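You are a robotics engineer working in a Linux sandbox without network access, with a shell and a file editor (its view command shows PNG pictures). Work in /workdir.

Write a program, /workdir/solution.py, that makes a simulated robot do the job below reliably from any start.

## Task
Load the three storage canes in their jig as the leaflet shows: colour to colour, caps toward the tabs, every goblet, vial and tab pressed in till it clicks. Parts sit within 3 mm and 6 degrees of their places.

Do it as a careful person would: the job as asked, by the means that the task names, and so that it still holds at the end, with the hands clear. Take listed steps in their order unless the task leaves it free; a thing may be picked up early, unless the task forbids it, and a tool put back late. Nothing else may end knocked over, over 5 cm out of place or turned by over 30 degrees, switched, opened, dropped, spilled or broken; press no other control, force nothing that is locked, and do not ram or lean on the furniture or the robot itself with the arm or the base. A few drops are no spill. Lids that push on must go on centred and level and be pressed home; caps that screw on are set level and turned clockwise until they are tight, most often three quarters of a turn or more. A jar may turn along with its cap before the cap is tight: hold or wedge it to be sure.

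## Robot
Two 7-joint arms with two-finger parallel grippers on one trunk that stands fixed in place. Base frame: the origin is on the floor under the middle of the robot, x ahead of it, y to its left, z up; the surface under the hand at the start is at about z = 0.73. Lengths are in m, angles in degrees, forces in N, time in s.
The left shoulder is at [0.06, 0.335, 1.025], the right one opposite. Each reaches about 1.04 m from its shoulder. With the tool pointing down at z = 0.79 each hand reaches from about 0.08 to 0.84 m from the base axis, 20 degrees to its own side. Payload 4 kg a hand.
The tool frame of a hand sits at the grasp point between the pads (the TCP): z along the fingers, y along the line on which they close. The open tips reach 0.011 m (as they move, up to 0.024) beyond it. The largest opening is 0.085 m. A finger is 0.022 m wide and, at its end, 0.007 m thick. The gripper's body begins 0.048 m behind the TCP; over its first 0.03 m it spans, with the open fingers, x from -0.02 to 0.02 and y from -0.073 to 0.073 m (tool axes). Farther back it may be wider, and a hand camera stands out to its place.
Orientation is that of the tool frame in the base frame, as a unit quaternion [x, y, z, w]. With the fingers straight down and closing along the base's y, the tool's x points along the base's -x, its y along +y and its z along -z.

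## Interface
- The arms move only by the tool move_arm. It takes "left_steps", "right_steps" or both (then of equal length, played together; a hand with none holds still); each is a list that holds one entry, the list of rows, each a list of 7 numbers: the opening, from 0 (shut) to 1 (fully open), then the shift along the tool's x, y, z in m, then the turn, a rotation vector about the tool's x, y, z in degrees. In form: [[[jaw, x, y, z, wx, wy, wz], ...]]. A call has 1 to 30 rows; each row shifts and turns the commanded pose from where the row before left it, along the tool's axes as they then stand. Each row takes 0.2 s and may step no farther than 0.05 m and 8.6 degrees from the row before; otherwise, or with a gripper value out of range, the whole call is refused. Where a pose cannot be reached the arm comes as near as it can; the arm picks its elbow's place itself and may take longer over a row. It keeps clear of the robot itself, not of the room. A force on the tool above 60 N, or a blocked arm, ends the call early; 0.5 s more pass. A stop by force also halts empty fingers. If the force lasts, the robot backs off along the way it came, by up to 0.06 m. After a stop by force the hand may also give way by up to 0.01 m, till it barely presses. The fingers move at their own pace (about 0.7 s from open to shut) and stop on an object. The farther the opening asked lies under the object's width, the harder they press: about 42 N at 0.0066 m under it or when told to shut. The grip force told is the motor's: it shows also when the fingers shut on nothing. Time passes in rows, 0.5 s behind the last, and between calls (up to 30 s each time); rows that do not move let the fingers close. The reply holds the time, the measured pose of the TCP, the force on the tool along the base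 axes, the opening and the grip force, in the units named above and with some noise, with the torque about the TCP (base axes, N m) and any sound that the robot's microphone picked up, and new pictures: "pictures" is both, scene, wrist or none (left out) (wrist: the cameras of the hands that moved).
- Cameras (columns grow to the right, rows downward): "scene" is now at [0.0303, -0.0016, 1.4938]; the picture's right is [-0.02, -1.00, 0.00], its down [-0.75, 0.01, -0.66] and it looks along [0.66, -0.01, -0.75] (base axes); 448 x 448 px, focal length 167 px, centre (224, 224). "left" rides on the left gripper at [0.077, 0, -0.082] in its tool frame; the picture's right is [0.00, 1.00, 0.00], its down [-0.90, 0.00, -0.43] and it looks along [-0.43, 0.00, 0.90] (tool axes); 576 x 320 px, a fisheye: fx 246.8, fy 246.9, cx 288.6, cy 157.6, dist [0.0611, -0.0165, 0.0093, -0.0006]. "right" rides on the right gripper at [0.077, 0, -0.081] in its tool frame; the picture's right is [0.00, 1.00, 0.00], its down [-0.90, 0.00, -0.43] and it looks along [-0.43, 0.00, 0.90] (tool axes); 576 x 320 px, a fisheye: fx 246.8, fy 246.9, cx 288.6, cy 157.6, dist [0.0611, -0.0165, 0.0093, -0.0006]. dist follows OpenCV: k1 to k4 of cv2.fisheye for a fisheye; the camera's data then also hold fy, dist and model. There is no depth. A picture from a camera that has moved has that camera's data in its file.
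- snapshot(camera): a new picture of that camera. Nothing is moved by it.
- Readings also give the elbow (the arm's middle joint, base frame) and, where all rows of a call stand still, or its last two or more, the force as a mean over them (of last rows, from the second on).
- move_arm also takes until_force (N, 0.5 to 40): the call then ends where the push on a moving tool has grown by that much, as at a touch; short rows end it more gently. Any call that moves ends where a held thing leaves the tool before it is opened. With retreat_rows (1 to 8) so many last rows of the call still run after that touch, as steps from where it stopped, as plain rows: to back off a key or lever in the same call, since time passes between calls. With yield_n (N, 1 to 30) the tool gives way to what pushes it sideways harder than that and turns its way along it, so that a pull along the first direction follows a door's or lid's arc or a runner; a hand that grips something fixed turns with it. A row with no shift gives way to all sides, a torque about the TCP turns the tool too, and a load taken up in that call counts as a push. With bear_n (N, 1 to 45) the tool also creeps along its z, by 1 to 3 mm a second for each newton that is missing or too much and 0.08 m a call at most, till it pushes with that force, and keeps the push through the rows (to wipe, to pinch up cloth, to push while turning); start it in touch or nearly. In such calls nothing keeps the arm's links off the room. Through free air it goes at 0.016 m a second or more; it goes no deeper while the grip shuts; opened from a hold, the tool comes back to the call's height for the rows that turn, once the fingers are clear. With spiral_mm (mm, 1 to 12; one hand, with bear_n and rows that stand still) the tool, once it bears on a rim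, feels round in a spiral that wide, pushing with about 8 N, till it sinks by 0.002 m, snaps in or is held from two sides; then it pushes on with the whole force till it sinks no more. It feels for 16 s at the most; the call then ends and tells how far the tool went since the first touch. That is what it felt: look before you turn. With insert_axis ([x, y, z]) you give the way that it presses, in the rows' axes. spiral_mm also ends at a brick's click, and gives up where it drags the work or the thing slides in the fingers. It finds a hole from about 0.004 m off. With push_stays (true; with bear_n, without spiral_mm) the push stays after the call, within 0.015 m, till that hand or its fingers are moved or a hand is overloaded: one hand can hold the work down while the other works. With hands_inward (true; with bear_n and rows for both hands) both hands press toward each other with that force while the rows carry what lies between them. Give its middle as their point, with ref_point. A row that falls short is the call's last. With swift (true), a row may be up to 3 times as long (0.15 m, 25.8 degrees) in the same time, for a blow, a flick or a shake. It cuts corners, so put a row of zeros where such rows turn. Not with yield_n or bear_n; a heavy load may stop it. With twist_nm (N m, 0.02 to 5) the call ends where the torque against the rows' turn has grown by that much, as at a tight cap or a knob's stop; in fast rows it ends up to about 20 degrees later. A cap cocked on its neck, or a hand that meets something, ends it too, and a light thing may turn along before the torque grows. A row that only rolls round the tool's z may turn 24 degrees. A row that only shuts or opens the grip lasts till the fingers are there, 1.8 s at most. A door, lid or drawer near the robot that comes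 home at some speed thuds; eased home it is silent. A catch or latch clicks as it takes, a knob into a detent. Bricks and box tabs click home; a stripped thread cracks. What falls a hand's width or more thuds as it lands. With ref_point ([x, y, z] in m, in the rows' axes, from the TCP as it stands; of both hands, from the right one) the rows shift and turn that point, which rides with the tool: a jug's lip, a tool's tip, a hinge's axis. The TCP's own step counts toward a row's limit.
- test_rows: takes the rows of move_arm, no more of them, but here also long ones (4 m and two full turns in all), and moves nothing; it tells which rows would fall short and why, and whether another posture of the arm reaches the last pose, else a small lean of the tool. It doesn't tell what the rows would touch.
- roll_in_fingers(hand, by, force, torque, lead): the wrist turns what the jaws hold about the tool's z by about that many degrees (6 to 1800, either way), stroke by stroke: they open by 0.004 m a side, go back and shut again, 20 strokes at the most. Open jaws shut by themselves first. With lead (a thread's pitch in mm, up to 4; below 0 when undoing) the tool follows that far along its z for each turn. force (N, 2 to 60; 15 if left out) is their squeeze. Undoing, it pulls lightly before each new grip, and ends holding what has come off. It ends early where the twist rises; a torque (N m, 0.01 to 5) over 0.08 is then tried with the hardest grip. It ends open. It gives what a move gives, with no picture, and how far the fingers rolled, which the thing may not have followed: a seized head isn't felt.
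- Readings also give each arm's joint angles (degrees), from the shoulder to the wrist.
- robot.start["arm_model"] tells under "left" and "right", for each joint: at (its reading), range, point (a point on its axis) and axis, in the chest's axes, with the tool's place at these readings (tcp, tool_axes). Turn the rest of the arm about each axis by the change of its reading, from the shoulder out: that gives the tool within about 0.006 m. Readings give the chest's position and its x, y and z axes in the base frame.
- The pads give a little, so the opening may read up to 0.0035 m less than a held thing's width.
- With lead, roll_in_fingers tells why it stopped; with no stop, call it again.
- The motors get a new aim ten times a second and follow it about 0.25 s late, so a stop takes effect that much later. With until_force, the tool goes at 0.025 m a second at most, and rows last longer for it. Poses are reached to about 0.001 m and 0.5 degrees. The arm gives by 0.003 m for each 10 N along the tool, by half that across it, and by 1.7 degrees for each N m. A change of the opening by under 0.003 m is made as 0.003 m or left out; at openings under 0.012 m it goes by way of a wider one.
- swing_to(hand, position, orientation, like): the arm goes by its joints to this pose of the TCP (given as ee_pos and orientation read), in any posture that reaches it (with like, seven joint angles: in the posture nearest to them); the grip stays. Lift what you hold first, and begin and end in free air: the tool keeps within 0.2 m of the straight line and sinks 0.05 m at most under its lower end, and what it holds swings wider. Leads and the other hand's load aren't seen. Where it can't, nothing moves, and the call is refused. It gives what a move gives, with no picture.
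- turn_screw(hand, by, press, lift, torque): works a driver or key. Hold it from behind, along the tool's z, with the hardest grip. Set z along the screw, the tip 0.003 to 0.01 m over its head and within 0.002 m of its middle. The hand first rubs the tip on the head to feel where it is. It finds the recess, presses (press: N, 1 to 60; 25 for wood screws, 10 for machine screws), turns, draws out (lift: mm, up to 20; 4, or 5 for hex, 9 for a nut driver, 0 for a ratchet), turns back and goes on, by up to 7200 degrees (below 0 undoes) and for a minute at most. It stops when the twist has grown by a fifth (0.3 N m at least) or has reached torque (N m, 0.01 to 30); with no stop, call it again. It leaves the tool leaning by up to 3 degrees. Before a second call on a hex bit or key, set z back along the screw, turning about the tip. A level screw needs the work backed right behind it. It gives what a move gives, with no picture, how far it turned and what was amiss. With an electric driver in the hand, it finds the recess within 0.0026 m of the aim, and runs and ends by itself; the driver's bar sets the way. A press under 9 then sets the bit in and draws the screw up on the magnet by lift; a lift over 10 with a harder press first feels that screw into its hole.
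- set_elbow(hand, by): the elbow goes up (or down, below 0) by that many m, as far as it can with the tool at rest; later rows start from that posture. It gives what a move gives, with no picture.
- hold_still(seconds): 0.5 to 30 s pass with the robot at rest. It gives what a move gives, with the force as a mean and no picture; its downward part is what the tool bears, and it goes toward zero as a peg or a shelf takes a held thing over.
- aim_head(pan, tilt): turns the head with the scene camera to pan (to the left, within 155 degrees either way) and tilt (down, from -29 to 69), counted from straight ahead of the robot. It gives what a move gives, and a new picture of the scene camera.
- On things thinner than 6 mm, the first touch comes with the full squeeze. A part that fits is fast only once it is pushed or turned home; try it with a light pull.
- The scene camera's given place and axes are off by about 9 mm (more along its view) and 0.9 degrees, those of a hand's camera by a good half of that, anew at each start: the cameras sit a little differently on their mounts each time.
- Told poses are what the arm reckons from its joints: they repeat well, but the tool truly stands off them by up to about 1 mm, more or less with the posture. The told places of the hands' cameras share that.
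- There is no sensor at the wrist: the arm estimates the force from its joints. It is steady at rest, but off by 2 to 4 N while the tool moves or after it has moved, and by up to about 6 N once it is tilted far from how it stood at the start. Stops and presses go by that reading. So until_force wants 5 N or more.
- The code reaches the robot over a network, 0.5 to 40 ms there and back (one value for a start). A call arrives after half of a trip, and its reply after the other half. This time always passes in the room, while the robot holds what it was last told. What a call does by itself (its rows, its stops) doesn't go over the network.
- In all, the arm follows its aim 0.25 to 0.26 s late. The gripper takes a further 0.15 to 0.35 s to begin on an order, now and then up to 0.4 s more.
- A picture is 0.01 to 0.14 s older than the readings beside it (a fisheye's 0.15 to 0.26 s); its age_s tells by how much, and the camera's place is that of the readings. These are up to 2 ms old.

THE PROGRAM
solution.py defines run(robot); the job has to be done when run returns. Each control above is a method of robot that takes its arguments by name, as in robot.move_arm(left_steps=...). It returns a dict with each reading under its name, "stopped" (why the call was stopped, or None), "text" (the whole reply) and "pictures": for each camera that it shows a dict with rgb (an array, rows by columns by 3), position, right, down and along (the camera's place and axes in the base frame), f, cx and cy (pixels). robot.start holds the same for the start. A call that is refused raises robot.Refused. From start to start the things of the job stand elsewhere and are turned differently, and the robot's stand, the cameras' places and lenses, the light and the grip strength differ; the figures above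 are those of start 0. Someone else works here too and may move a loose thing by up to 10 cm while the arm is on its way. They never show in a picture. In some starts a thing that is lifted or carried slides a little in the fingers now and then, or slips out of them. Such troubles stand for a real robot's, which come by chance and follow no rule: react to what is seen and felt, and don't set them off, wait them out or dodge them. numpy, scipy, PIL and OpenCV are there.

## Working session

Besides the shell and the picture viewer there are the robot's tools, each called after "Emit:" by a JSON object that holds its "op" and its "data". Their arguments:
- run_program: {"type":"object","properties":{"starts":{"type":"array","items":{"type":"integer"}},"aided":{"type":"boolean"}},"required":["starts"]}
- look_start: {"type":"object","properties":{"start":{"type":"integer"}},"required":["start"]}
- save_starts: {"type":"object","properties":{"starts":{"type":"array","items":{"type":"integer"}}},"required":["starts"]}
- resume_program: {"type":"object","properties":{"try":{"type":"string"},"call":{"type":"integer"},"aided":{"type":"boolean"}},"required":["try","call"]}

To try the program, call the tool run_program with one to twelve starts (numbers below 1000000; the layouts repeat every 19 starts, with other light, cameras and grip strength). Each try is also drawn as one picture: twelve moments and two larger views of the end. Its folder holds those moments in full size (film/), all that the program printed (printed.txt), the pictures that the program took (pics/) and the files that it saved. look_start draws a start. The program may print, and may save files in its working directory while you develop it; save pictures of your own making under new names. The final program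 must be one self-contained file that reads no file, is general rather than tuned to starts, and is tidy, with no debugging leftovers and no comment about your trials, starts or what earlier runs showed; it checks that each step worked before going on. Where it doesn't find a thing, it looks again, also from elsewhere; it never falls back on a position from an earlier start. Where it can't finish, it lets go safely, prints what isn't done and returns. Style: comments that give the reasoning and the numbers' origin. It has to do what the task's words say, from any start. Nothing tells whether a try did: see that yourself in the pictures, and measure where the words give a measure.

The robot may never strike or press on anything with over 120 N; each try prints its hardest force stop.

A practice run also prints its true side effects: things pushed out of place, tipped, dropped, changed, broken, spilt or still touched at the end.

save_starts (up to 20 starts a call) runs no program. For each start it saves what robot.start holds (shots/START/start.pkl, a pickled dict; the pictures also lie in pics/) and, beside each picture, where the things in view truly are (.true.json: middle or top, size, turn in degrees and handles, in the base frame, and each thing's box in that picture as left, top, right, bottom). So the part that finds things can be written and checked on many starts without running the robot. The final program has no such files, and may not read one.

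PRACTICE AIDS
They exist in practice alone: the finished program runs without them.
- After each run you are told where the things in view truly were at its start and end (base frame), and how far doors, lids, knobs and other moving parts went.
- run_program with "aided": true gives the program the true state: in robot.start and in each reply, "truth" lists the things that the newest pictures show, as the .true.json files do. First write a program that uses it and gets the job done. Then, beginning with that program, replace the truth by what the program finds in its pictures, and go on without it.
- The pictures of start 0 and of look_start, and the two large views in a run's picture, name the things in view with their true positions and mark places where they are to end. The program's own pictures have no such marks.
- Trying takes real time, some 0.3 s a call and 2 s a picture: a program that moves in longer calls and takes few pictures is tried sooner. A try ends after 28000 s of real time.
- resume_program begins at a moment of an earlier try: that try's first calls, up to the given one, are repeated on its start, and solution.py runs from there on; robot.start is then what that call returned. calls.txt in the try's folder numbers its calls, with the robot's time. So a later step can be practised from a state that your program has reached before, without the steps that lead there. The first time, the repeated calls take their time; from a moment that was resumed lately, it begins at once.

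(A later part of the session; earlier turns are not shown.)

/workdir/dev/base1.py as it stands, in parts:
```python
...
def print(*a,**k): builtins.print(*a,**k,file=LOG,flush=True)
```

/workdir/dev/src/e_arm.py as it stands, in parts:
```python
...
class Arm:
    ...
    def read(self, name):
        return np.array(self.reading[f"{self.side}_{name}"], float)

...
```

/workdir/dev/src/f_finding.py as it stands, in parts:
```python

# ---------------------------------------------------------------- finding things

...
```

```bash
cd /workdir && sed -n 1380,1830p solution.py
```

```text
            groups.append((cost, pinch, lean, skew))
    for least, *way in [*sorted(groups, key=lambda group: group[0]), [np.inf]]:
        waiting.sort(key=lambda grasp: -grasp.cost)
        while waiting and waiting[-1].cost <= least:
            yield waiting.pop()
        if way:
            waiting += [grasp._replace(cost=grasp.cost + least)
                        for grasp in grasps_at(part, *way, obstacles)]


def load_of(part, grasp):
    """A held part's corners in the tool's frame."""
    return apply(inverse(grasp.grip), part.shape.corners)


def backed_off(tool, distance=0.03):
    return tool @ pose(-distance * Z)


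def wrist_cost(side, start, tool):
    """The cost of rolling the wrist from an angle to where a pose needs it: 9 s for a half turn."""
    joints = joints_for(side, tool, 15)
    return (0, start) if joints is None else (abs(joints[6] - start) / 225, joints[6])


def free_spots(origin, scene, part):
    """Free places on the bench before the jig, within reach of both arms; the roomiest first."""
    grid = level_grid((-0.26, -0.16), (-0.11, 0.21), 0.02, 0).reshape(-1, 3) + origin
    things = np.vstack([apply(frame, shape.skin) for shape, frame in scene
                        if shape not in (BENCH, FURNITURE, ODDMENTS)])
    line = np.outer(np.linspace(-1, 1, 25), part.half_length * Y)
    room = cKDTree(things[:, :2]).query((grid[:, None] + line)[..., :2])[0].min(1)
    merit = np.minimum(room, 0.06) - 0.1 * np.linalg.norm(grid[:, :2] - (0.45, -0.03), axis=1)
    spots = []
    for k in np.argsort(-merit):
        if room[k] > 0.02 and all(np.linalg.norm(grid[k, :2] - spot) > 0.05 for spot in spots):
            spots.append(grid[k, :2])
    return spots[:3]


# A handling: who takes a part how, and the part's pose when it is let go, in its seat or not.
Plan = collections.namedtuple("Plan", "cost side grasp end seated")
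# A stroke of the shut fingers: the tool's poses at its start and finish, and the part's after it.
Drag = collections.namedtuple("Drag", "cost side start finish end")


class Planner:
    """Plans one handling of a part: into its seat if it can be, else to a better place.

    Without a seat, the part is only to be put out of the way.
    """

    def __init__(self, room, scene, part, seat):
        self.room, self.obstacles, self.part, self.seat = room, Obstacles(scene), part, seat
        self.spots = free_spots(room.origin, scene, part)
        self.out_of_reach = set()

    def reaches(self, side, tool, opening, load=NO_LOAD):
        """Whether an arm can go down to a pose from above, with the rest of the hand free."""
        key = side, *tool[:3, 1:3].round(1).flat, *tool[:3, 3].round(2)
        if key not in self.out_of_reach:
            room, points = self.room, riding_points(opening, load)
            if (room.posture(side, tool, points, margin=3 * MM) is not None
                    and all(room.posture(side, room.hover_over(low, opening), points) is not None
                            for low in (tool, backed_off(tool)))
                    and self.obstacles.clearance(apply(tool, hand_body(opening))) > 4 * MM):
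                return True
            self.out_of_reach.add(key)
        return False

    def into_seat(self, side, grasp):
        """The cost and the part's pose for seating it, or None. A tube may go in at any roll."""
        if self.seat is None or not grasp.seats:
            return None
        ends = [self.seat, self.seat @ turn(Z, 180)] if self.part.kind == "tab" else [self.seat]
        if self.part.kind in TUBES:
            level = -math.degrees(math.atan(grasp.grip[2, 1] / (grasp.grip[1, 1] + 1e-9)))
            level += 180 * ((turn(X, level) @ grasp.grip)[2, 2] > 0)
            ends = [self.seat @ turn(X, level + roll) for roll in (0, 7, -7, 14, -14)]
        opened = grasp.width + RELEASE
        for end in ends:
            tool = end @ grasp.grip
            slant = angle_between(tool[:3, 2], -Z)
            if slant < (36 if self.part.kind == "cane" else 23):
                cost = self.obstacles.cost(apply(tool, finger_sweep(grasp.width, opened)))
                if cost < np.inf and self.reaches(side, tool, opened, load_of(self.part, grasp)):
                    return cost + (slant / 18) ** 2, end
        return None

    def tipped(self):
        """Orientations to let the part go in, each with the cost of what is then still to do.

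        A hand leans 55 degrees at most. From 20 degrees short of a face, a tab or cane drops onto
        that face; one that lies upside down gets there by way of its side.
        """
        axes = pose(axes=self.part.frame[:3, :3])
        if self.part.kind in TUBES:
            axis = axes[:3, 0]
            level = turn(Z, heading(axis)) @ inverse(along((0, 0, 0), axis)) @ axes
            return [(level @ turn(X, roll), abs(roll) / 30) for roll in (0, 10, -10, 20, -20)]
        off = angle_between(axes[:3, 2], Z)
        upright = turn(unit(np.cross(axes[:3, 2], Z)), off) @ axes
        if off > 150:
            upright = turn(Z, heading(axes[:3, 0]))
        pivots = [X] if self.part.kind == "cane" else [X, Y]
        rolls = [(0, 0), (8, 0.3), (15, 0.5), (20, 0.8)]
        if off > 115:
            rolls += [(90, 4), (98, 4.3), (105, 4.5), (112, 5)]
        ways = [(upright @ turn(pivot, sign * roll), cost)
                for roll, cost in rolls for pivot in pivots for sign in (1, -1)]
        return ways + [(axes, 5 + 4 * (off > 115))] * (off > 20)

    def onto_bench(self, side, grasp):
        """The cost and the part's pose for laying it on a free spot, turned for the next grasp."""
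        part = self.part
        sweep = apply(grasp.grip, finger_sweep(grasp.width, grasp.opening))
        for axes, cost in self.tipped:
            slant = angle_between(axes[:3, :3] @ grasp.grip[:3, 2], -Z)
            rest = -(part.shape.corners @ axes[2, :3]).min()
            # Where the fingers reach lower than the part, it has to drop the rest of the way.
            fall = max(0, -(sweep @ axes[2, :3]).min() - rest + 0.5 * MM)
            if fall > 3 * MM or slant > 55.5:
                continue
            # Lengthwise like the seats; a tab still to be tipped with its label to the right.
            lying = part.kind == "tab" and 45 < angle_between(axes[:3, 2], Z) < 135
            now = heading(axes[:3, 2 if lying else 0])
            extras = (0, 180) if part.kind == "cane" else (0, 45, -45, 180, 90, -90)
            for extra, spot in itertools.product(extras, self.spots):
                end = laid((*spot, BENCH_Z + rest + fall), -90 + extra - now) @ axes
                if self.reaches(side, end @ grasp.grip, grasp.opening, load_of(part, grasp)):
                    awkward = 0 if part.kind == "tab" and not lying else abs(extra) / 90
                    return 4 + cost + fall / MM / 2 + awkward + (slant / 70) ** 2, end
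        return None

    def best(self, arms):
        """The cheapest plan, or None; of two arms, the first is preferred."""
        best = Plan(np.inf, None, None, None, False)
        upright = self.part.kind in TUBES or self.part.frame[2, 2] > 0.1
        least = 0 if self.seat is not None and upright else 4
        for grasp in free_grasps(self.part, self.obstacles):
            if grasp.cost + least >= best.cost:
                break
            for rank, arm in enumerate(arms):
                cost, wrist = wrist_cost(arm.side, arm.joints[6], grasp.tool)
                cost += grasp.cost + 0.7 * rank
                if (cost + least >= best.cost
                        or not self.reaches(arm.side, grasp.tool, grasp.opening)):
                    continue
                result = self.into_seat(arm.side, grasp)
                seated = result is not None
                if not seated and cost + 4 < best.cost:
                    result = self.onto_bench(arm.side, grasp)
                if result:
                    cost += result[0] + wrist_cost(arm.side, wrist, result[1] @ grasp.grip)[0]
                    if cost < best.cost:
                        best = Plan(cost, arm.side, grasp, result[1], seated)
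        return best if best.grasp else None

    def stroke(self, tip, travel, yaws, sides):
        """An arm that can move its shut fingertips from a point by a travel, and its two poses."""
        way = np.outer(np.linspace(0, 1, 2 + int(np.linalg.norm(travel) / 0.008)), travel)
        for yaw, side in itertools.product(yaws, sides):
            start = laid(tip + fingertip(0.0) * Z, heading(travel) + yaw) @ DOWN
            ends = start, shifted(start, travel)
            swept = way[:, None] + apply(start, finger_sweep(0.0, 0.0))
            if (self.obstacles.clearance(swept).min() > LEAST_GAP
                    and all(self.reaches(side, tool, 0.0) for tool in ends)):
                return side, *ends
        return None

    def roll(self, spot, shift, sides):
        """A stroke that presses a tube by 1.5 mm and rolls it, half as far as the fingers go."""
        top = spot + (RADIUS - 1.5) * MM * Z
        return self.stroke(top - shift / 2, 2 * shift, (0, 180, 90, -90), sides)

    def shove(self, spot, shift, sides):
        """A stroke toward a spot that shoves the part from behind with the fingers' thin ends."""
        skin, ahead = apply(self.part.frame, self.part.shape.skin), unit(shift)
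        tip = np.append(spot[:2], skin[:, 2].max() - 5.5 * MM)
        rear = ((skin[skin[:, 2] > tip[2]] - tip) @ ahead).min()
        # The ends are 7.2 mm thick and start 8 mm short, which also clears the thicker part above.
        tip += (rear - 15.2 * MM) * ahead
        return self.stroke(tip, shift + 8 * MM * ahead, (90, -90), sides)

    def drag(self, sides):
        """For a part hemmed in: the best way to roll or shove it to where a grasp is free."""
        part, best = self.part, None
        yaw = heading(part.frame[:3, 1]) - 90
        skin = apply(part.frame, part.shape.skin)
        spots = apply(part.frame, np.outer((0, 0.35, -0.35, 0.7, -0.7), part.half_length * X))
        for x, y in ((0, 7), (0, -7), (0, 10), (0, -10), (0, 15), (0, -15),
                     (15, 0), (-15, 0), (30, 0), (-30, 0)):
            shift = apply(turn(Z, yaw), np.array([x, y, 0]) * MM)
            # Raised a little, the part clears what it lies on and meets only what bars its way.
            if any(self.obstacles.clearance(skin + share * shift + 2 * MM * Z) < 0
                   for share in (0.5, 1)):
                continue
            moved = Part(part.kind, part.colour, shifted(part.frame, shift))
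            grasp = next(free_grasps(moved, self.obstacles), None)
            cost = math.hypot(x, y) / 10 + (x != 0) + (grasp.cost if grasp else np.inf)
            if cost < (best.cost if best else np.inf):
                if y and part.kind in TUBES:
                    strokes = (self.roll(spot, shift, sides) for spot in spots)
                else:
                    strokes = [self.shove(spots[0], shift, sides)]
                stroke = next(filter(None, strokes), None)
                if stroke:
                    best = Drag(cost, *stroke, moved.frame)
        return best

    def out_of_groove(self, jig, sides):
        """For a part between two rails: a shove along them till it can be taken beyond their ends.

        The end blocks leave a tube 6 mm of play, so its front is first rolled toward the middle.
        """
        local = inverse(jig) @ self.part.frame
        skin, (x, y, z) = apply(local, self.part.shape.skin) / MM, local[:3, 3] / MM
        if self.part.kind == "cane" or abs(x) > 160 or abs(y) > 40:
            return None
        groove = math.copysign(RAIL_Y[GREEN] / 2, y)
        for end in np.array([1, -1]) * math.copysign(1, x):
            ahead = end * skin[:, 0]
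            front = skin[ahead > ahead.max() - 16].mean(0)
            # Till a pad's width of it is past the blocks, or its middle is at the plate's edge.
            length = min(188 - ahead.max(), 166 - end * x)
            way = [(end * step, groove + side, PLATE_TOP + 2) for side in (-5, 5)
                   for step in np.arange(ahead.max(), ahead.max() + length, 2)]
            if length < 10 or self.obstacles.clearance(apply(jig, np.array(way) * MM)) < 0:
                continue
            if abs(front[1] - groove) > 4 and self.part.kind in TUBES:
                aside = math.copysign(3, front[1] - groove)
                shift = -aside * MM * jig[:3, 1]
                spot = apply(jig, np.array([front[0], groove + aside / 2, z]) * MM)
                stroke = self.roll(spot, shift, sides)
            else:
                shift = end * length * MM * jig[:3, 0]
                stroke = self.shove(apply(jig, np.array([x, groove, z]) * MM), shift, sides)
            if stroke:
                return Drag(6, *stroke, shifted(self.part.frame, shift))
        return None


# ---------------------------------------------------------------- keeping track of the bench

# A place to fill: its part's kind and colour, and the part's x and z on the cane in mm.
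Seat = collections.namedtuple("Seat", "kind colour x z")
# The leaflet's steps; within one, the order is free.
STEPS = [[Seat("cane", colour, 0, 0) for colour in COLOURS],
         [Seat("goblet", colour, -87.8, 8.2) for colour in COLOURS],
         *([Seat("vial", colour, x, 8.2) for x in (-10, 42, 94)] for colour in COLOURS),
         [Seat("tab", colour, 131, 10.5) for colour in COLOURS]]
SEATS = [seat for step in STEPS for seat in step]

# Points to look at (x, y from the jig's middle) and the hand's yaw. The jig is seen with the
# hand turned three ways, which tells the camera's own errors from the jig's place.
JIG_STATIONS = {"right": [(0, -0.02, 90), (0, 0.12, 90), (0, 0, 180),
                          (0, 0.02, -90), (0, -0.12, -90)],
                "left": [(0, 0.02, 90), (0, 0.15, 90), (0, 0.08, 180), (0, 0.12, -90)]}
BENCH_STATIONS = {"right": [(0.13, 0.06), (0.13, -0.08), (0.14, -0.22), (0.2, -0.35),
                            (-0.16, -0.35), (-0.16, -0.22), (-0.16, -0.08), (-0.16, 0.06)],
                  "left": [(0.14, 0.2), (0.2, 0.34), (0.14, 0.48),
                           (-0.16, 0.48), (-0.16, 0.34), (-0.16, 0.2)]}
INSPECTION = [(0.03, 0.1), (-0.03, 0.05), (0.03, 0), (-0.03, -0.05), (0.03, -0.1), (-0.03, -0.13)]
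CLOSE = 0.17        # the camera's height for a close look: 0.7 mm a pixel, the fingertips 65 mm up
NEARBY = 0.04       # as far as open fingers reach out from a part
# How far the jig may seem off from another posture of the arm, in mm and degrees. Its height is
# left alone: blur makes coloured things look larger, and so about 1 mm nearer.
POSTURE_SPREAD = spread((1.5, 1.5, 0.01), (0.01, 0.01, 0.3))


def cane_of(seat):
    return Seat("cane", seat.colour, 0, 0)


class Bench:
    """What is known of the bench, and the looking that keeps it up to date."""

    def __init__(self, robot):
        self.robot = robot
        self.arms = {side: Arm(robot, side) for side in ("right", "left")}
        self.working = self.jig = self.room = None
        self.fixed, self.fixtures = [], {}      # the furniture; the poses of the jig and the trays
        self.loose, self.seated = [], {}

    def scene(self, without=None):
        """All known things as (shape, pose), but for one part."""
        parts = [part.item for part in (*self.loose, *self.seated.values()) if part is not without]
        return [*self.fixed, *self.fixtures.items(), *parts]

    def seat_pose(self, seat):
        return self.jig @ pose(np.array([seat.x, RAIL_Y[seat.colour], RAIL_TOP + seat.z]) * MM)

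    def is_open(self, seat):
        """Whether a seat is still to be filled, and can be: a part's seat needs its cane."""
        return seat not in self.seated and (seat.kind == "cane" or cane_of(seat) in self.seated)

    def on_jig(self, part):
        """Whether a part reaches over the jig's plate, to where fingers will have to work."""
        local = apply(inverse(self.jig) @ part.frame, part.shape.skin)
        return bool((np.abs(local[:, :2]) < (165 * MM, 70 * MM)).all(1).any())

    def both(self, first=None):
        """The two arms; the working one first, if no other side is given."""
        first = first or self.working
        return self.arms[first], self.arms[other_side(first)]

    def park(self, side):
        return self.arms[side].travel(self.room, PARKED[side])

    def take(self, side):
        """An arm to work with; the other one is parked out of its way first."""
        if self.working != side:
            self.park(other_side(side))
            self.working = side
        return self.arms[side]

    def viewpoint(self, side, target, yaw, distance):
        """A tool pose that has a point in the clear middle of its picture, or None.

        The point lies 15 degrees off the fingers' direction, seen from the camera at
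        (77, 0, -82) mm. Out of reach, the hand leans toward its shoulder or the open bench.
        """
        upright = turn(Z, yaw) @ DOWN @ pose((0.27 * distance - 0.077, 0, 0.082 - distance))
        for lean in (0, 10, 20, 30, 40):
            for toward in (SHOULDER[side], self.jig[:3, 3] - 0.2 * X):
                tool = pose(target) @ turn(unit(np.cross(Z, toward - target)), lean) @ upright
                tool = shifted(tool, Z * 0.7 * distance * (1 - math.cos(math.radians(lean))))
                if self.room.posture(side, tool, riding_points(FULL_OPENING), True) is not None:
                    return tool
        return None

    def pictures(self, side, tools):
        arm = self.take(side)
        return [arm.look() for tool in tools if tool is not None and arm.travel(self.room, tool)]

    def look_at(self, side, stations, distance):
        return self.pictures(side, [self.viewpoint(side, self.jig[:3, 3] + (x, y, 0), yaw, distance)
                                    for x, y, yaw in stations])

    def set_jig(self, jig):
        self.jig, self.room, self.fixtures[JIG] = jig, Room(jig), jig
        self.fixed = [(shape, pose(jig[:3, 3])) for shape in (FURNITURE, BENCH, ODDMENTS)]

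    def locate_jig(self):
        """Finds the jig roughly, if need be from higher up. Tells whether it is found."""
        views = [View(self.robot.start["pictures"][side], arm.camera, arm.width)
                 for side, arm in self.arms.items()]
        for offset in (0.08 * Z, 0.06 * X, None):
            jig = find_jig(views)
            if jig is not None:
                self.set_jig(jig)
                return True
            if offset is not None:
                for arm in self.arms.values():
                    arm.move_by(offset, until_force=10)
                views = [arm.look() for arm in self.arms.values()]
        return False

    def calibrate(self, side):
        """Fits a camera to the jig and gives its views. The right arm sets the common frame."""
        arm = self.arms[side]
        for distance in (0.22, 0.25, 0.19):
            views = self.look_at(side, JIG_STATIONS[side], distance)
            jig = calibrate(arm.camera, self.jig, views) if views else None
            if jig is not None:
                if side == "right":
                    self.set_jig(jig)
                else:
                    arm.camera.base = self.jig @ inverse(jig)
                    arm.aim = arm.camera.base @ arm.aim
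                return views
        return None

    def survey(self, first=False):
        """Looks over the whole bench and finds all loose parts and trays anew."""
        views = []
        for side in self.arms:
            near = self.calibrate(side) if first else self.look_at(side, JIG_STATIONS[side], 0.22)
            if near is None:
                return False
            views += near + self.look_at(side, [(x, y, -90) for x, y in BENCH_STATIONS[side]], 0.27)
        wanted = collections.Counter(seat[:2] for seat in SEATS if seat not in self.seated)
        low, high = self.jig[:2, 3] + BENCH_LOW, self.jig[:2, 3] + BENCH_HIGH
        self.loose, self.fixtures = [], {JIG: self.jig}
        self.loose = find_parts(views, low, high, self.scene(), wanted)
        # A part that lies loose in its seat has its cane's colour behind it and is easily missed.
        for seat in filter(self.is_open, SEATS):
            if wanted[seat[:2]] > sum((part.kind, part.colour) == seat[:2] for part in self.loose):
                part, place = Part(seat.kind, seat.colour), self.seat_pose(seat)
                part.frame, quality = fit(part.shape, place, nearest_views(views, place, 5),
                                          spread(3, 3), self.scene())
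                if quality > 0.6 and not any(overlap(part, other) for other in self.loose):
                    self.loose.append(part)
        self.fixtures.update(find_trays(views, low, high, self.scene()))
        return True

    def close_views(self, side, part, yaw):
        """Three close pictures round a part, at about a yaw; along it if it is a cane."""
        def tools(yaw):
            if part.kind == "cane":
                targets = apply(part.frame, np.array([(-90, 30, 0), (0, -30, 0), (90, 30, 0)]) * MM)
            else:
                aside = 95 if part.kind == "tab" else 65    # a tab's sides tell where its label is
                targets = apply(laid(part.frame[:3, 3], yaw),
                                np.array([(25, aside, 0), (-45, 0, 0), (25, -aside, 0)]) * MM)
            return [self.viewpoint(side, target, yaw, CLOSE) for target in targets]

        def leaning(tools):
            return sum(90 if tool is None else angle_between(tool[:3, 2], -Z) for tool in tools)

        choice = tools(yaw)
        if leaning(choice) > 35:
            choice = min([choice, *map(tools, (-90, 90, 180, 0))], key=leaning)
        return self.pictures(side, choice)

    def refit(self, part, views):
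        """Fits a part to close views, or finds it anew in them. Tells whether it is there."""
        if not views:
            return False
        scene = self.scene(part)
        frame, quality = best_fit(part, part.frame, views, scene)
        # A tube that has slid along its axis still has most of its edges in place.
        if quality < (0.75 if part.kind in TUBES else 0.6):
            middle, reach = part.frame[:2, 3], 0.16 + part.half_length
            for found in find_parts(views, middle - reach, middle + reach, scene,
                                    {(part.kind, part.colour): 1}):
                if found.quality > quality:
                    frame, quality = found.frame, found.quality
        if quality > TRUE_FIT:
            part.frame, part.quality = frame, quality
        return quality > TRUE_FIT

    def examine(self, side, part, yaw):
        """Measures a part and what lies round it from close by. Tells whether it is there."""
        before = part.frame
        views = self.close_views(side, part, yaw)
        if not self.refit(part, views):
            return False
        if distance_between(before, part.frame) > 0.03:     # seen only from the side so far
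            views = self.close_views(side, part, yaw)
            if not self.refit(part, views):
                return False
        for shape, frame in list(self.fixtures.items()):
            if part.gap_to(shape, frame) < NEARBY:
                start, sigma = (self.jig, POSTURE_SPREAD) if shape is JIG else (frame, TRAY_SPREAD)
                others = [item for item in self.scene() if item[0] is not shape]
                frame, quality = fit(shape, start, views, sigma, others)
                if quality > 0.3:
                    self.fixtures[shape] = frame
        for other in self.loose:
```

```bash
cd /workdir && sed -n 1830,2270p solution.py
```

```text
        for other in self.loose:
            if other is not part and part.gap_to(*other.item) < NEARBY:
                frame, quality = fit(*other.item, views, ROUGH[other.kind], self.scene(other))
                if quality > TRUE_FIT:
                    other.frame = frame
        return True

    def search(self, side, part):
        """Looks for a part that is not where it was: round that place, then all over the bench."""
        x, y = part.frame[:2, 3]
        tools = [self.viewpoint(side, np.array([x + dx, y + dy, BENCH_Z]), -90, 0.25)
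                 for dx, dy in 0.07 * np.array([(1, 1), (1, -1), (-1, -1), (-1, 1)])]
        if not self.refit(part, self.pictures(side, tools)):
            self.survey()

    def sits(self, seat, views):
        """Whether views show a seat's part in it, within the task's 3 mm and 6 degrees.

        Pictures tell heights only to some 3 mm, so these count by half. A part that has clicked
        is held in place by its clips, and is allowed 2 mm more for the pictures' error.
        """
        part, place = self.seated[seat], self.seat_pose(seat)
        frame, quality = fit(part.shape, place, views, spread(2, 2), self.scene(part))
        ends = np.outer((-1, 1), part.half_length * X)
        miss = np.linalg.norm((apply(frame, ends) - apply(place, ends)) * (1, 1, 0.5), axis=1).max()
        return (quality > TRUE_FIT and miss < (3 if seat.kind == "cane" else 5) * MM
                and (seat.kind != "cane" or turn_between(frame, place) < 6))

    def inspect(self):
        """Looks at the jig and takes the parts that don't sit right, seen twice, for loose again.

        A cane is hidden by what is clicked into it, but sits if that does.
        """
        loaded = {seat.colour for seat in self.seated if seat.kind != "cane"}
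        doubtful = [seat for seat in self.seated
                    if seat.kind != "cane" or seat.colour not in loaded]
        for yaw in (-90, 90):
            views = self.look_at("right", [(x, y, yaw) for x, y in INSPECTION if doubtful], CLOSE)
            doubtful = [seat for seat in doubtful
                        if not self.sits(seat, nearest_views(views, self.seat_pose(seat), 6))]
        self.loose += [self.seated.pop(seat) for seat in doubtful]


# ---------------------------------------------------------------- handling the parts

TOUCH = 7           # N that end a guarded move; the force estimate wanders by 4 N in motion
GRIP_PUSH = 35      # N through the grip at most; mostly the part slides in the fingers before that
TIP_PUSH = 48       # N with the fingertips: push fits take up to 45 N, the arm stops at 60 N
TRIES = 12          # handlings for one seat; a tab on its label takes three, and a slip one more
# A held part may slide along the pads and turn between them, and do nothing else (tool's axes).
IN_HAND = spread((3, 0.5, 2), (0.7, 4, 0.7))
TAB_IN_HAND = spread((2, 0.5, 1), 0.5)      # too little of a held tab shows to measure its turn
CANE_PLAY = spread((0.7, 0.3, 0.01), (0.01, 0.01, 0.15))    # of a cane in its two pockets
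# Places to try round a measured seat: a tab's slot finds the blade from 0.9 mm off at most.
AIMS = np.array([(x, 0, 0) for x in (0, -1, 1, -2, 2)] + [(0, -1, 0), (0, 1, 0)]) * MM
TAB_BIAS = 0.35 * MM    # a held tab lies about this much farther from the camera than it looks


def yaw_of(tool):
    return heading(-tool[:3, 0])


class Loader:
    """Works through the leaflet, one handling at a time, each planned from fresh pictures."""

    def __init__(self, bench):
        self.bench = bench
        self.tries = collections.Counter()

    def planner(self, part, seat):
        place = None if seat is None else self.bench.seat_pose(seat)
        return Planner(self.bench.room, self.bench.scene(part), part, place)

    def holds(self, arm, grasp):
        """The opening reads up to 3.5 mm under a held part's width."""
        return -5 * MM < arm.width - grasp.width < 2.5 * MM

    def rise(self, arm, load=NO_LOAD):
        return arm.move(self.bench.room.hover_over(arm.aim, arm.width, load), step=0.01)

    def go_over(self, arm, tool, load=NO_LOAD):
        room = self.bench.room
        return arm.travel(room, room.hover_over(tool, arm.width, load), load)

    def last_look(self, arm, part, grasp):
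        """From 30 mm short of a grasp: its pose with this posture's error taken out.

        None if the part is no longer there, as when someone has moved it meanwhile.
        """
        frame, quality = fit(*part.item, [arm.look()], spread(1, 1), self.bench.scene(part))
        tool = frame @ inverse(part.frame) @ grasp.tool
        return tool if quality > 0.3 and distance_between(tool, grasp.tool) < 3 * MM else None

    def grip_and_lift(self, arm, part, grasp, tool):
        """Goes in to a pose, shuts the jaws and lifts. Gives the grasp as it was made, or None."""
        arm.move(backed_off(tool, 0.025))
        untouched = arm.move(tool, step=0.004, until_force=TOUCH)
        if distance_between(arm.tool, tool) < (2.5 if untouched else 1.5) * MM:
            arm.set_jaw(0)
            grasp = grasp._replace(grip=grasp.grip @ inverse(tool) @ arm.tool)
            if (self.holds(arm, grasp) and arm.move_by(0.015 * Z, step=0.003, until_force=30)
                    and self.rise(arm, load_of(part, grasp)) and self.holds(arm, grasp)):
                return grasp
            if arm.width > 3 * MM and distance_between(arm.tool, tool) > 5 * MM:
                arm.move(tool, step=0.004, until_force=TOUCH)   # held askew: back down with it
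            arm.set_jaw(max(grasp.opening, arm.width + 4 * MM))
        arm.move(backed_off(arm.aim, 0.02))
        return None

    def pick(self, arm, part, grasp):
        """Takes a part. Gives the grasp as it was made, or None with the hand empty and raised."""
        arm.set_jaw(grasp.opening)
        if self.go_over(arm, backed_off(grasp.tool)):
            if arm.move(backed_off(grasp.tool), step=0.005, until_force=TOUCH + 2):
                tool = self.last_look(arm, part, grasp)
                made = None if tool is None else self.grip_and_lift(arm, part, grasp, tool)
                if made:
                    return made
            self.rise(arm)
        part.failures.append(grasp.tool)
        return None

    def let_go(self, arm, opening):
        arm.set_jaw(opening)
        arm.move(backed_off(arm.aim, 0.02), step=0.005)
        self.rise(arm)

    def lower(self, arm, tool):
        """Goes down to a pose or a touch, the last 15 mm slowly. Gives the height that is left."""
        if arm.move(shifted(tool, 0.015 * Z), step=0.005, until_force=TOUCH + 2):
            arm.move(tool, step=0.002, until_force=TOUCH)
        return arm.tool[2, 3] - tool[2, 3]

    def set_down(self, arm, part, grasp, end):
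        """Lowers a held part till it lands, at most 1 mm under a pose, and lets it go."""
        self.lower(arm, shifted(end @ grasp.grip, -1 * MM * Z))
        part.frame = settled(part, arm.tool @ inverse(grasp.grip))
        self.let_go(arm, grasp.width + RELEASE)

    def carry(self, arm, part, grasp, end):
        """Takes a held part to above a pose. Tells whether it is there, and still held."""
        return self.go_over(arm, end @ grasp.grip, load_of(part, grasp)) and self.holds(arm, grasp)

    def put_aside(self, arm, part, grasp):
        """Lays a held part on a free spot, else back where it was, else on whatever is below."""
        part.failures.append(grasp.tool)
        result = self.planner(part, None).onto_bench(arm.side, grasp)
        for end in (result[1], part.frame) if result else (part.frame,):
            if self.holds(arm, grasp) and self.carry(arm, part, grasp, end):
                return self.set_down(arm, part, grasp, end)
        if not self.holds(arm, grasp):
            return self.lose(arm, part, grasp)
        return self.set_down(arm, part, grasp, settled(part, arm.tool @ inverse(grasp.grip)))

    def push(self, arm, limit, floor):
        """Pushes down in steps of some 4 N till a click, a limit or a floor; then eases off."""
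        unloaded = arm.force
        for _ in range(20):
            load = arm.force - unloaded
            if arm.clicked or load[2] > limit or arm.tool[2, 3] < floor:
                break
            # The loaded arm also shoves sideways, which would cock the part; so it gives way there.
            arm.move_by(np.append(0.4 * load[:2], -2.5) * MM, rest=2)
        # The arm is a spring: at full load it would jump down as the fingers open.
        arm.move(blend(arm.aim, arm.tool, 2 / 3), rest=1)

    def press_home(self, arm, part):
        """Presses on a part that lies in its seat with the shut fingertips, till it clicks."""
        top = part.frame[:3, 3] + Z * (part.shape.corners[:, 2].max() + fingertip(0.0))
        tool = laid(top, yaw_of(arm.aim)) @ DOWN
        arm.set_jaw(0)
        if arm.move(shifted(tool, 0.02 * Z)):
            arm.move(shifted(tool, 1.5 * MM * Z), step=0.003, until_force=TOUCH)
            if distance_between(arm.tool, tool) < 4.5 * MM:
                self.push(arm, TIP_PUSH, top[2] - 4 * MM)
        self.rise(arm)

    def measure_grip(self, part, grasp, views):
        """The tool's pose in a held part's frame as pictures show it, or None if they don't."""
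        grips, sigma = [], TAB_IN_HAND if part.kind == "tab" else IN_HAND
        for view in views:
            tips = view.tool @ pose(0.02 * Z)
            held, quality = fit(part.shape, view.tool @ inverse(grasp.grip), [view], sigma,
                                self.bench.scene(part), (12, 8, 5, 3, 2), tips)
            grips.append((quality, inverse(held) @ view.tool))
        (worse, other), (quality, grip) = sorted(grips, key=lambda result: result[0])
        if worse > quality - 0.15:
            grip = blend(grip, other, 0.5)
        # A tab that has slid may have turned as well, so it is better taken anew.
        slid = distance_between(inverse(grip), inverse(grasp.grip)) > 1.5 * MM
        return None if quality < 0.3 or (slid and part.kind == "tab") else grip

    def measure_seat(self, part, seat, views):
        """The motion that takes a seat to where pictures show it: the jig's, then the cane's in it.

        A vial clicked into the cane shows its place along the rail better than the cane does.
        """
        bench, motion = self.bench, np.eye(4)
        carriers = [(JIG, bench.jig, POSTURE_SPREAD)]
        if seat.kind != "cane":
            vials = [other for other in bench.seated if other[:2] == ("vial", seat.colour)]
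            mark = min(vials, key=lambda vial: abs(vial.x - seat.x), default=cane_of(seat))
            carriers.append((*bench.seated[mark].item, CANE_PLAY))
        for shape, frame, sigma in carriers:
            others = [(other, motion @ place) for other, place in bench.scene(part)
                      if other is not shape]
            seen, quality = fit(shape, motion @ frame, views, sigma, others, (6, 4, 3, 2),
                                bench.seat_pose(seat))
            if quality > 0.25:
                motion = seen @ inverse(frame)
        return motion

    def line_up(self, arm, part, grasp, end, seat):
        """Measures the held part and its seat in the same pictures, so that most errors cancel.

        Beside the rail, the part has the bare plate behind it. Gives grip and end, or None.
        """
        views = []
        for aside in (23 * MM, -23 * MM):
            if not arm.move(shifted(end @ grasp.grip, 0.026 * Z + aside * self.bench.jig[:3, 1]),
                            step=0.012):
                return None
            views.append(arm.look())
        grip = self.measure_grip(part, grasp, views)
        if grip is None:
            return None
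        # It may have slid so far that a finger would land on a clip; its depth is 2 mm uncertain.
        fingers = apply(end @ grip, finger_sweep(grasp.width, grasp.width + RELEASE))
        if Obstacles(self.bench.scene(part)).clearance(fingers + 2 * MM * Z) < 0.3 * MM:
            return None
        for view in views:
            view.load = [(part.shape, view.tool @ inverse(grip))]
        return grip, self.measure_seat(part, seat, views) @ end

    def feel_in(self, arm, part, grasp, end):
        """Lowers a held part at places round its seat till it sinks in. Gives its pose, or None."""
        level = turn(Z, heading((end @ grasp.grip)[:3, 0]))
        short = (-0.5 if part.kind == "cane" else 1.5) * MM     # a cane goes in without a push
        for aim in apply(level, AIMS + (part.kind == "tab") * TAB_BIAS * X):
            tool = shifted(end @ grasp.grip, aim + short * Z)
            arm.move(shifted(tool, 0.025 * Z), step=0.012, rest=1)
            # A part that is out of line lands on a clip, blade or block, 7 mm too high or more.
            height = self.lower(arm, tool) + short
            if not self.holds(arm, grasp):
                break
            if height < 4 * MM:
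                return shifted(end, aim)
            arm.move(shifted(tool, 0.025 * Z), step=0.005)
        return None

    def insert(self, arm, part, grasp, planned, seat):
        """Puts a held part into its seat; one that won't go in is put aside."""
        for _ in range(2):
            lined_up = self.holds(arm, grasp) and self.line_up(arm, part, grasp, planned, seat)
            if not lined_up:
                break
            grasp, arm.sounds = grasp._replace(grip=lined_up[0]), ""
            end = self.feel_in(arm, part, grasp, lined_up[1])
            if end is not None:
                return self.finish(arm, part, grasp, end, seat)
        self.rise(arm, load_of(part, grasp))
        self.put_aside(arm, part, grasp)
        if lined_up:    # something may lie in the seat, or its cane may have come out
            self.bench.inspect()
            self.bench.survey()
        return None

    def finish(self, arm, part, grasp, end, seat):
        """Presses a landed part in and lets go. It is seated by its click, or a cane by sight."""
        bench = self.bench
        if seat.kind != "cane":
            self.push(arm, GRIP_PUSH, (end @ grasp.grip)[2, 3] - 3 * MM)
        self.let_go(arm, grasp.width + RELEASE)
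        part.frame = end
        if seat.kind != "cane" and not arm.clicked:
            self.press_home(arm, part)
        bench.loose.remove(part)
        bench.seated[seat], part.frame = part, bench.seat_pose(seat)
        if seat.kind == "cane":
            if not bench.sits(seat, bench.close_views(arm.side, part, yaw_of(arm.aim))):
                bench.loose.append(bench.seated.pop(seat))
        elif not arm.clicked:
            bench.loose.append(bench.seated.pop(seat))
            bench.inspect()     # its cane may have come out

    def lose(self, arm, part, grasp):
        """A part has slipped out. The arm stops where that happens, so the search begins there."""
        part.frame = settled(part, arm.tool @ inverse(grasp.grip))
        if self.bench.on_jig(part):
            part.frame = shifted(part.frame, RAIL_TOP * MM * Z)
        self.rise(arm)
        self.bench.search(arm.side, part)

    def drag(self, part, drag):
        arm = self.bench.take(drag.side)
        arm.set_jaw(0)
        if self.go_over(arm, drag.start):
            arm.move(shifted(drag.start, 3.5 * MM * Z), step=0.005, until_force=TOUCH)
            if distance_between(arm.tool, drag.start) < 5.5 * MM:
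                arm.move(drag.start, rest=1)
                arm.move(drag.finish, step=0.002, rest=2, until_force=15)
                arm.move_by(4 * MM * Z, step=0.001)
                part.frame, part.failures = drag.end, []
            self.rise(arm)

    def make_room(self, part, seat, risk):
        """Where no good grasp is free: moves a neighbour, or the part. Tells whether that helps."""
        bench, sides = self.bench, [arm.side for arm in self.bench.both()]
        without = {other: [item for item in bench.scene(part) if item[1] is not other.frame]
                   for other in bench.loose if other is not part}
        for other, scene in without.items():
            if part.gap_to(*other.item) < 0.015:
                grasp = next(free_grasps(part, Obstacles(scene)), None)
                if grasp and grasp.cost < risk - 3 and self.planner(other, None).best(bench.both()):
                    self.handle(other, None, patient=False)
                    return True
        planner = self.planner(part, seat)
        drag = min(filter(None, (planner.drag(sides), planner.out_of_groove(bench.jig, sides))),
                   key=lambda drag: drag.cost, default=None)
        if drag and drag.cost < risk - 1:
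            self.drag(part, drag)
            return True
        if not drag and risk > 9:
            for other, scene in without.items():    # one of them may bar the way out of a groove
                if Planner(bench.room, scene, part, None).out_of_groove(bench.jig, sides):
                    self.handle(other, None, patient=False)
                    return True
        return False

    def handle(self, part, seat, patient=True):
        """One handling of a part: toward a seat, or without one out of the way."""
        bench = self.bench
        plan = self.planner(part, seat).best(bench.both())
        side = plan.side if plan else "left" if part.frame[1, 3] > 0.1 else "right"
        # The arm that takes the part has to measure it, since each reckons a little differently.
        for arms in (bench.both(side), bench.both(side)[1:]):
            if not bench.examine(arms[0].side, part, yaw_of(plan.grasp.tool) if plan else -90):
                return bench.search(arms[0].side, part)
            plan = self.planner(part, seat).best(arms)
            if plan is None or plan.side == arms[0].side:
                break
        risk = plan.grasp.cost if plan else np.inf
        if (patient and risk > 5 and self.make_room(part, seat, risk)) or plan is None:
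            return None
        arm = bench.take(plan.side)
        grasp = self.pick(arm, part, plan.grasp)
        if grasp is None:
            return None
        part.failures = []
        if not self.carry(arm, part, grasp, plan.end):
            return self.put_aside(arm, part, grasp)
        if plan.seated:
            return self.insert(arm, part, grasp, plan.end, seat)
        return self.set_down(arm, part, grasp, plan.end)

    def empty_hands(self):
        """Sets whatever a hand still holds down where it is, and lifts the hands clear."""
        for arm in self.bench.arms.values():
            arm.aim = arm.tool
            if arm.jaw == 0 and arm.width > 3 * MM:
                height = arm.aim[2, 3] - fingertip(arm.width) - BENCH_Z
                self.lower(arm, shifted(arm.aim, -height * Z))
                self.let_go(arm, arm.width + RELEASE)
            elif arm.side == self.bench.working:
                self.rise(arm)

    def rank(self, part):
        """What lies on the jig goes first, then from left to right, so that arms seldom change.

        A part that has had four tries lets the others go ahead, which may free it.
        """
        return self.tries[part] // 4, not self.bench.on_jig(part), -round(part.frame[1, 3], 2)

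    def next_handling(self):
        """The part to take next and its seat; a part of None has to be found first."""
        bench = self.bench
        for step in STEPS:
            seats = [seat for seat in step if bench.is_open(seat) and self.tries[seat] < TRIES]
            if not seats:
                continue
            wanted = {seat[:2] for seat in seats}
            for part in bench.loose:
                key = part.kind, part.colour
                if key not in wanted and self.tries[key] < TRIES and bench.on_jig(part):
                    self.tries[key] += 1
                    return part, None
            pairs = [(part, seat) for seat in seats for part in bench.loose
                     if (part.kind, part.colour) == seat[:2]]
            part, seat = min(pairs, key=lambda pair: self.rank(pair[0]), default=(None, seats[0]))
            self.tries[seat] += 1 if part else TRIES // 2     # two searches for a missing part
            self.tries[part] += 1
            return part, seat
        return None, None

    def load(self):
        """Fills all seats that can be filled, then checks them by sight and mends what is amiss."""
        for _ in range(3):
            part, seat = self.next_handling()
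            while part or seat:
                if part:
                    self.handle(part, seat)
                else:
                    self.bench.survey()
                part, seat = self.next_handling()
            self.bench.inspect()
            if len(self.bench.seated) == len(SEATS):
                break
            self.tries.clear()
            self.bench.survey()


def settled(part, frame):
    """The pose in which a part that is let go comes to rest on the bench."""
    if part.kind in TUBES:
        frame = laid(frame[:3, 3], heading(frame[:3, 0]))
    else:
        down = frame[:3, :3] @ lowest(frame[2, :3], X, Y, Z)
        tip = turn(unit(np.cross(down, -Z)), angle_between(down, -Z))
        frame = pose(frame[:3, 3], tip[:3, :3] @ frame[:3, :3])
    return shifted(frame, Z * (BENCH_Z - apply(frame, part.shape.corners)[:, 2].min()))


def run(robot):
    bench = Bench(robot)
    loader = Loader(bench)
    try:
        if bench.locate_jig() and bench.survey(first=True):
            loader.load()
        else:
            print("The jig was not found.")
    except robot.Refused as refusal:
        print(f"A move was refused: {refusal}")
        loader.empty_hands()
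    if bench.working:
        bench.park(bench.working)
    for seat in SEATS:
        if seat not in bench.seated:
            print(f"Not done: the {COLOUR_NAME[seat.colour]} {seat.kind}"
                  f" at {seat.x:.0f} mm from the middle of its rail.")
```

```bash
cd /workdir && cat dev/final.sh && tail -c 200 dev/src/d_*.py | cat -A | tail -4; head -c 100 dev/src/e_*.py | cat -A | head -4; ls dev/src
```

```text
#!/bin/bash
# the program without any development aid
cd /workdir; cat dev/src/*.py | grep -v '^ *log(' > solution.py; python3 -c "import runpy; runpy.run_path('/workdir/solution.py')"; wc -l solution.py; md5sum solution.py
        if fits[-1][0] > 0.65:$
            break$
    quality, jig, camera.error = max(fits, key=lambda result: result[0])$
    return jig if quality > 0.5 else None$
$
$
# ---------------------------------------------------------------- the arms$
$
a_basics.py
b_shapes.py
c_models.py
d_vision.py
e_arm.py
f_finding.py
g_grasps.py
h_bench.py
i_job.py
```

```bash
cd /workdir && python3 - <<'E'
import re
p='dev/src/e_arm.py'
s=open(p).read()
print(repr(s[-80:]))
s=s.rstrip('\n')+'\n'
open(p,'w').write(s)
print(repr(open('dev/src/f_finding.py').read()[:60]))
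E
dev/final.sh; python3 - <<'E'
import re
s=open('/workdir/solution.py').read()
print([s.count('\n',0,m.start())+1 for m in re.finditer(r'\n\n\n\n',s)])
i=s.index('finding things'); print(repr(s[i-150:i+20]))
E
python3 -m pyflakes solution.py 2>&1 | head
```

```text
'e)["pictures"][self.side]\n        return View(picture, self.camera, self.width)\n'
'\n\n\n# -------------------------------------------------------'
2268 solution.py
8b6e9725f3bf7ceee331fcf17396d62a  solution.py
[838]
'e)["pictures"][self.side]\n        return View(picture, self.camera, self.width)\n\n\n\n# ---------------------------------------------------------------- finding things\n\nPITC'
python3.13: No module named pyflakes
```

```bash
cd /workdir && sed -i '1d' dev/src/f_finding.py && dev/final.sh && cp solution.py dev/final_a.py && python3 - <<'E'
import re
s=open('/workdir/solution.py').read()
print([s.count('\n',0,m.start())+1 for m in re.finditer(r'\n\n\n\n',s)])
E
```

```text
2267 solution.py
f29072a8ad32acda1b32a563694001f6  solution.py
[]
```

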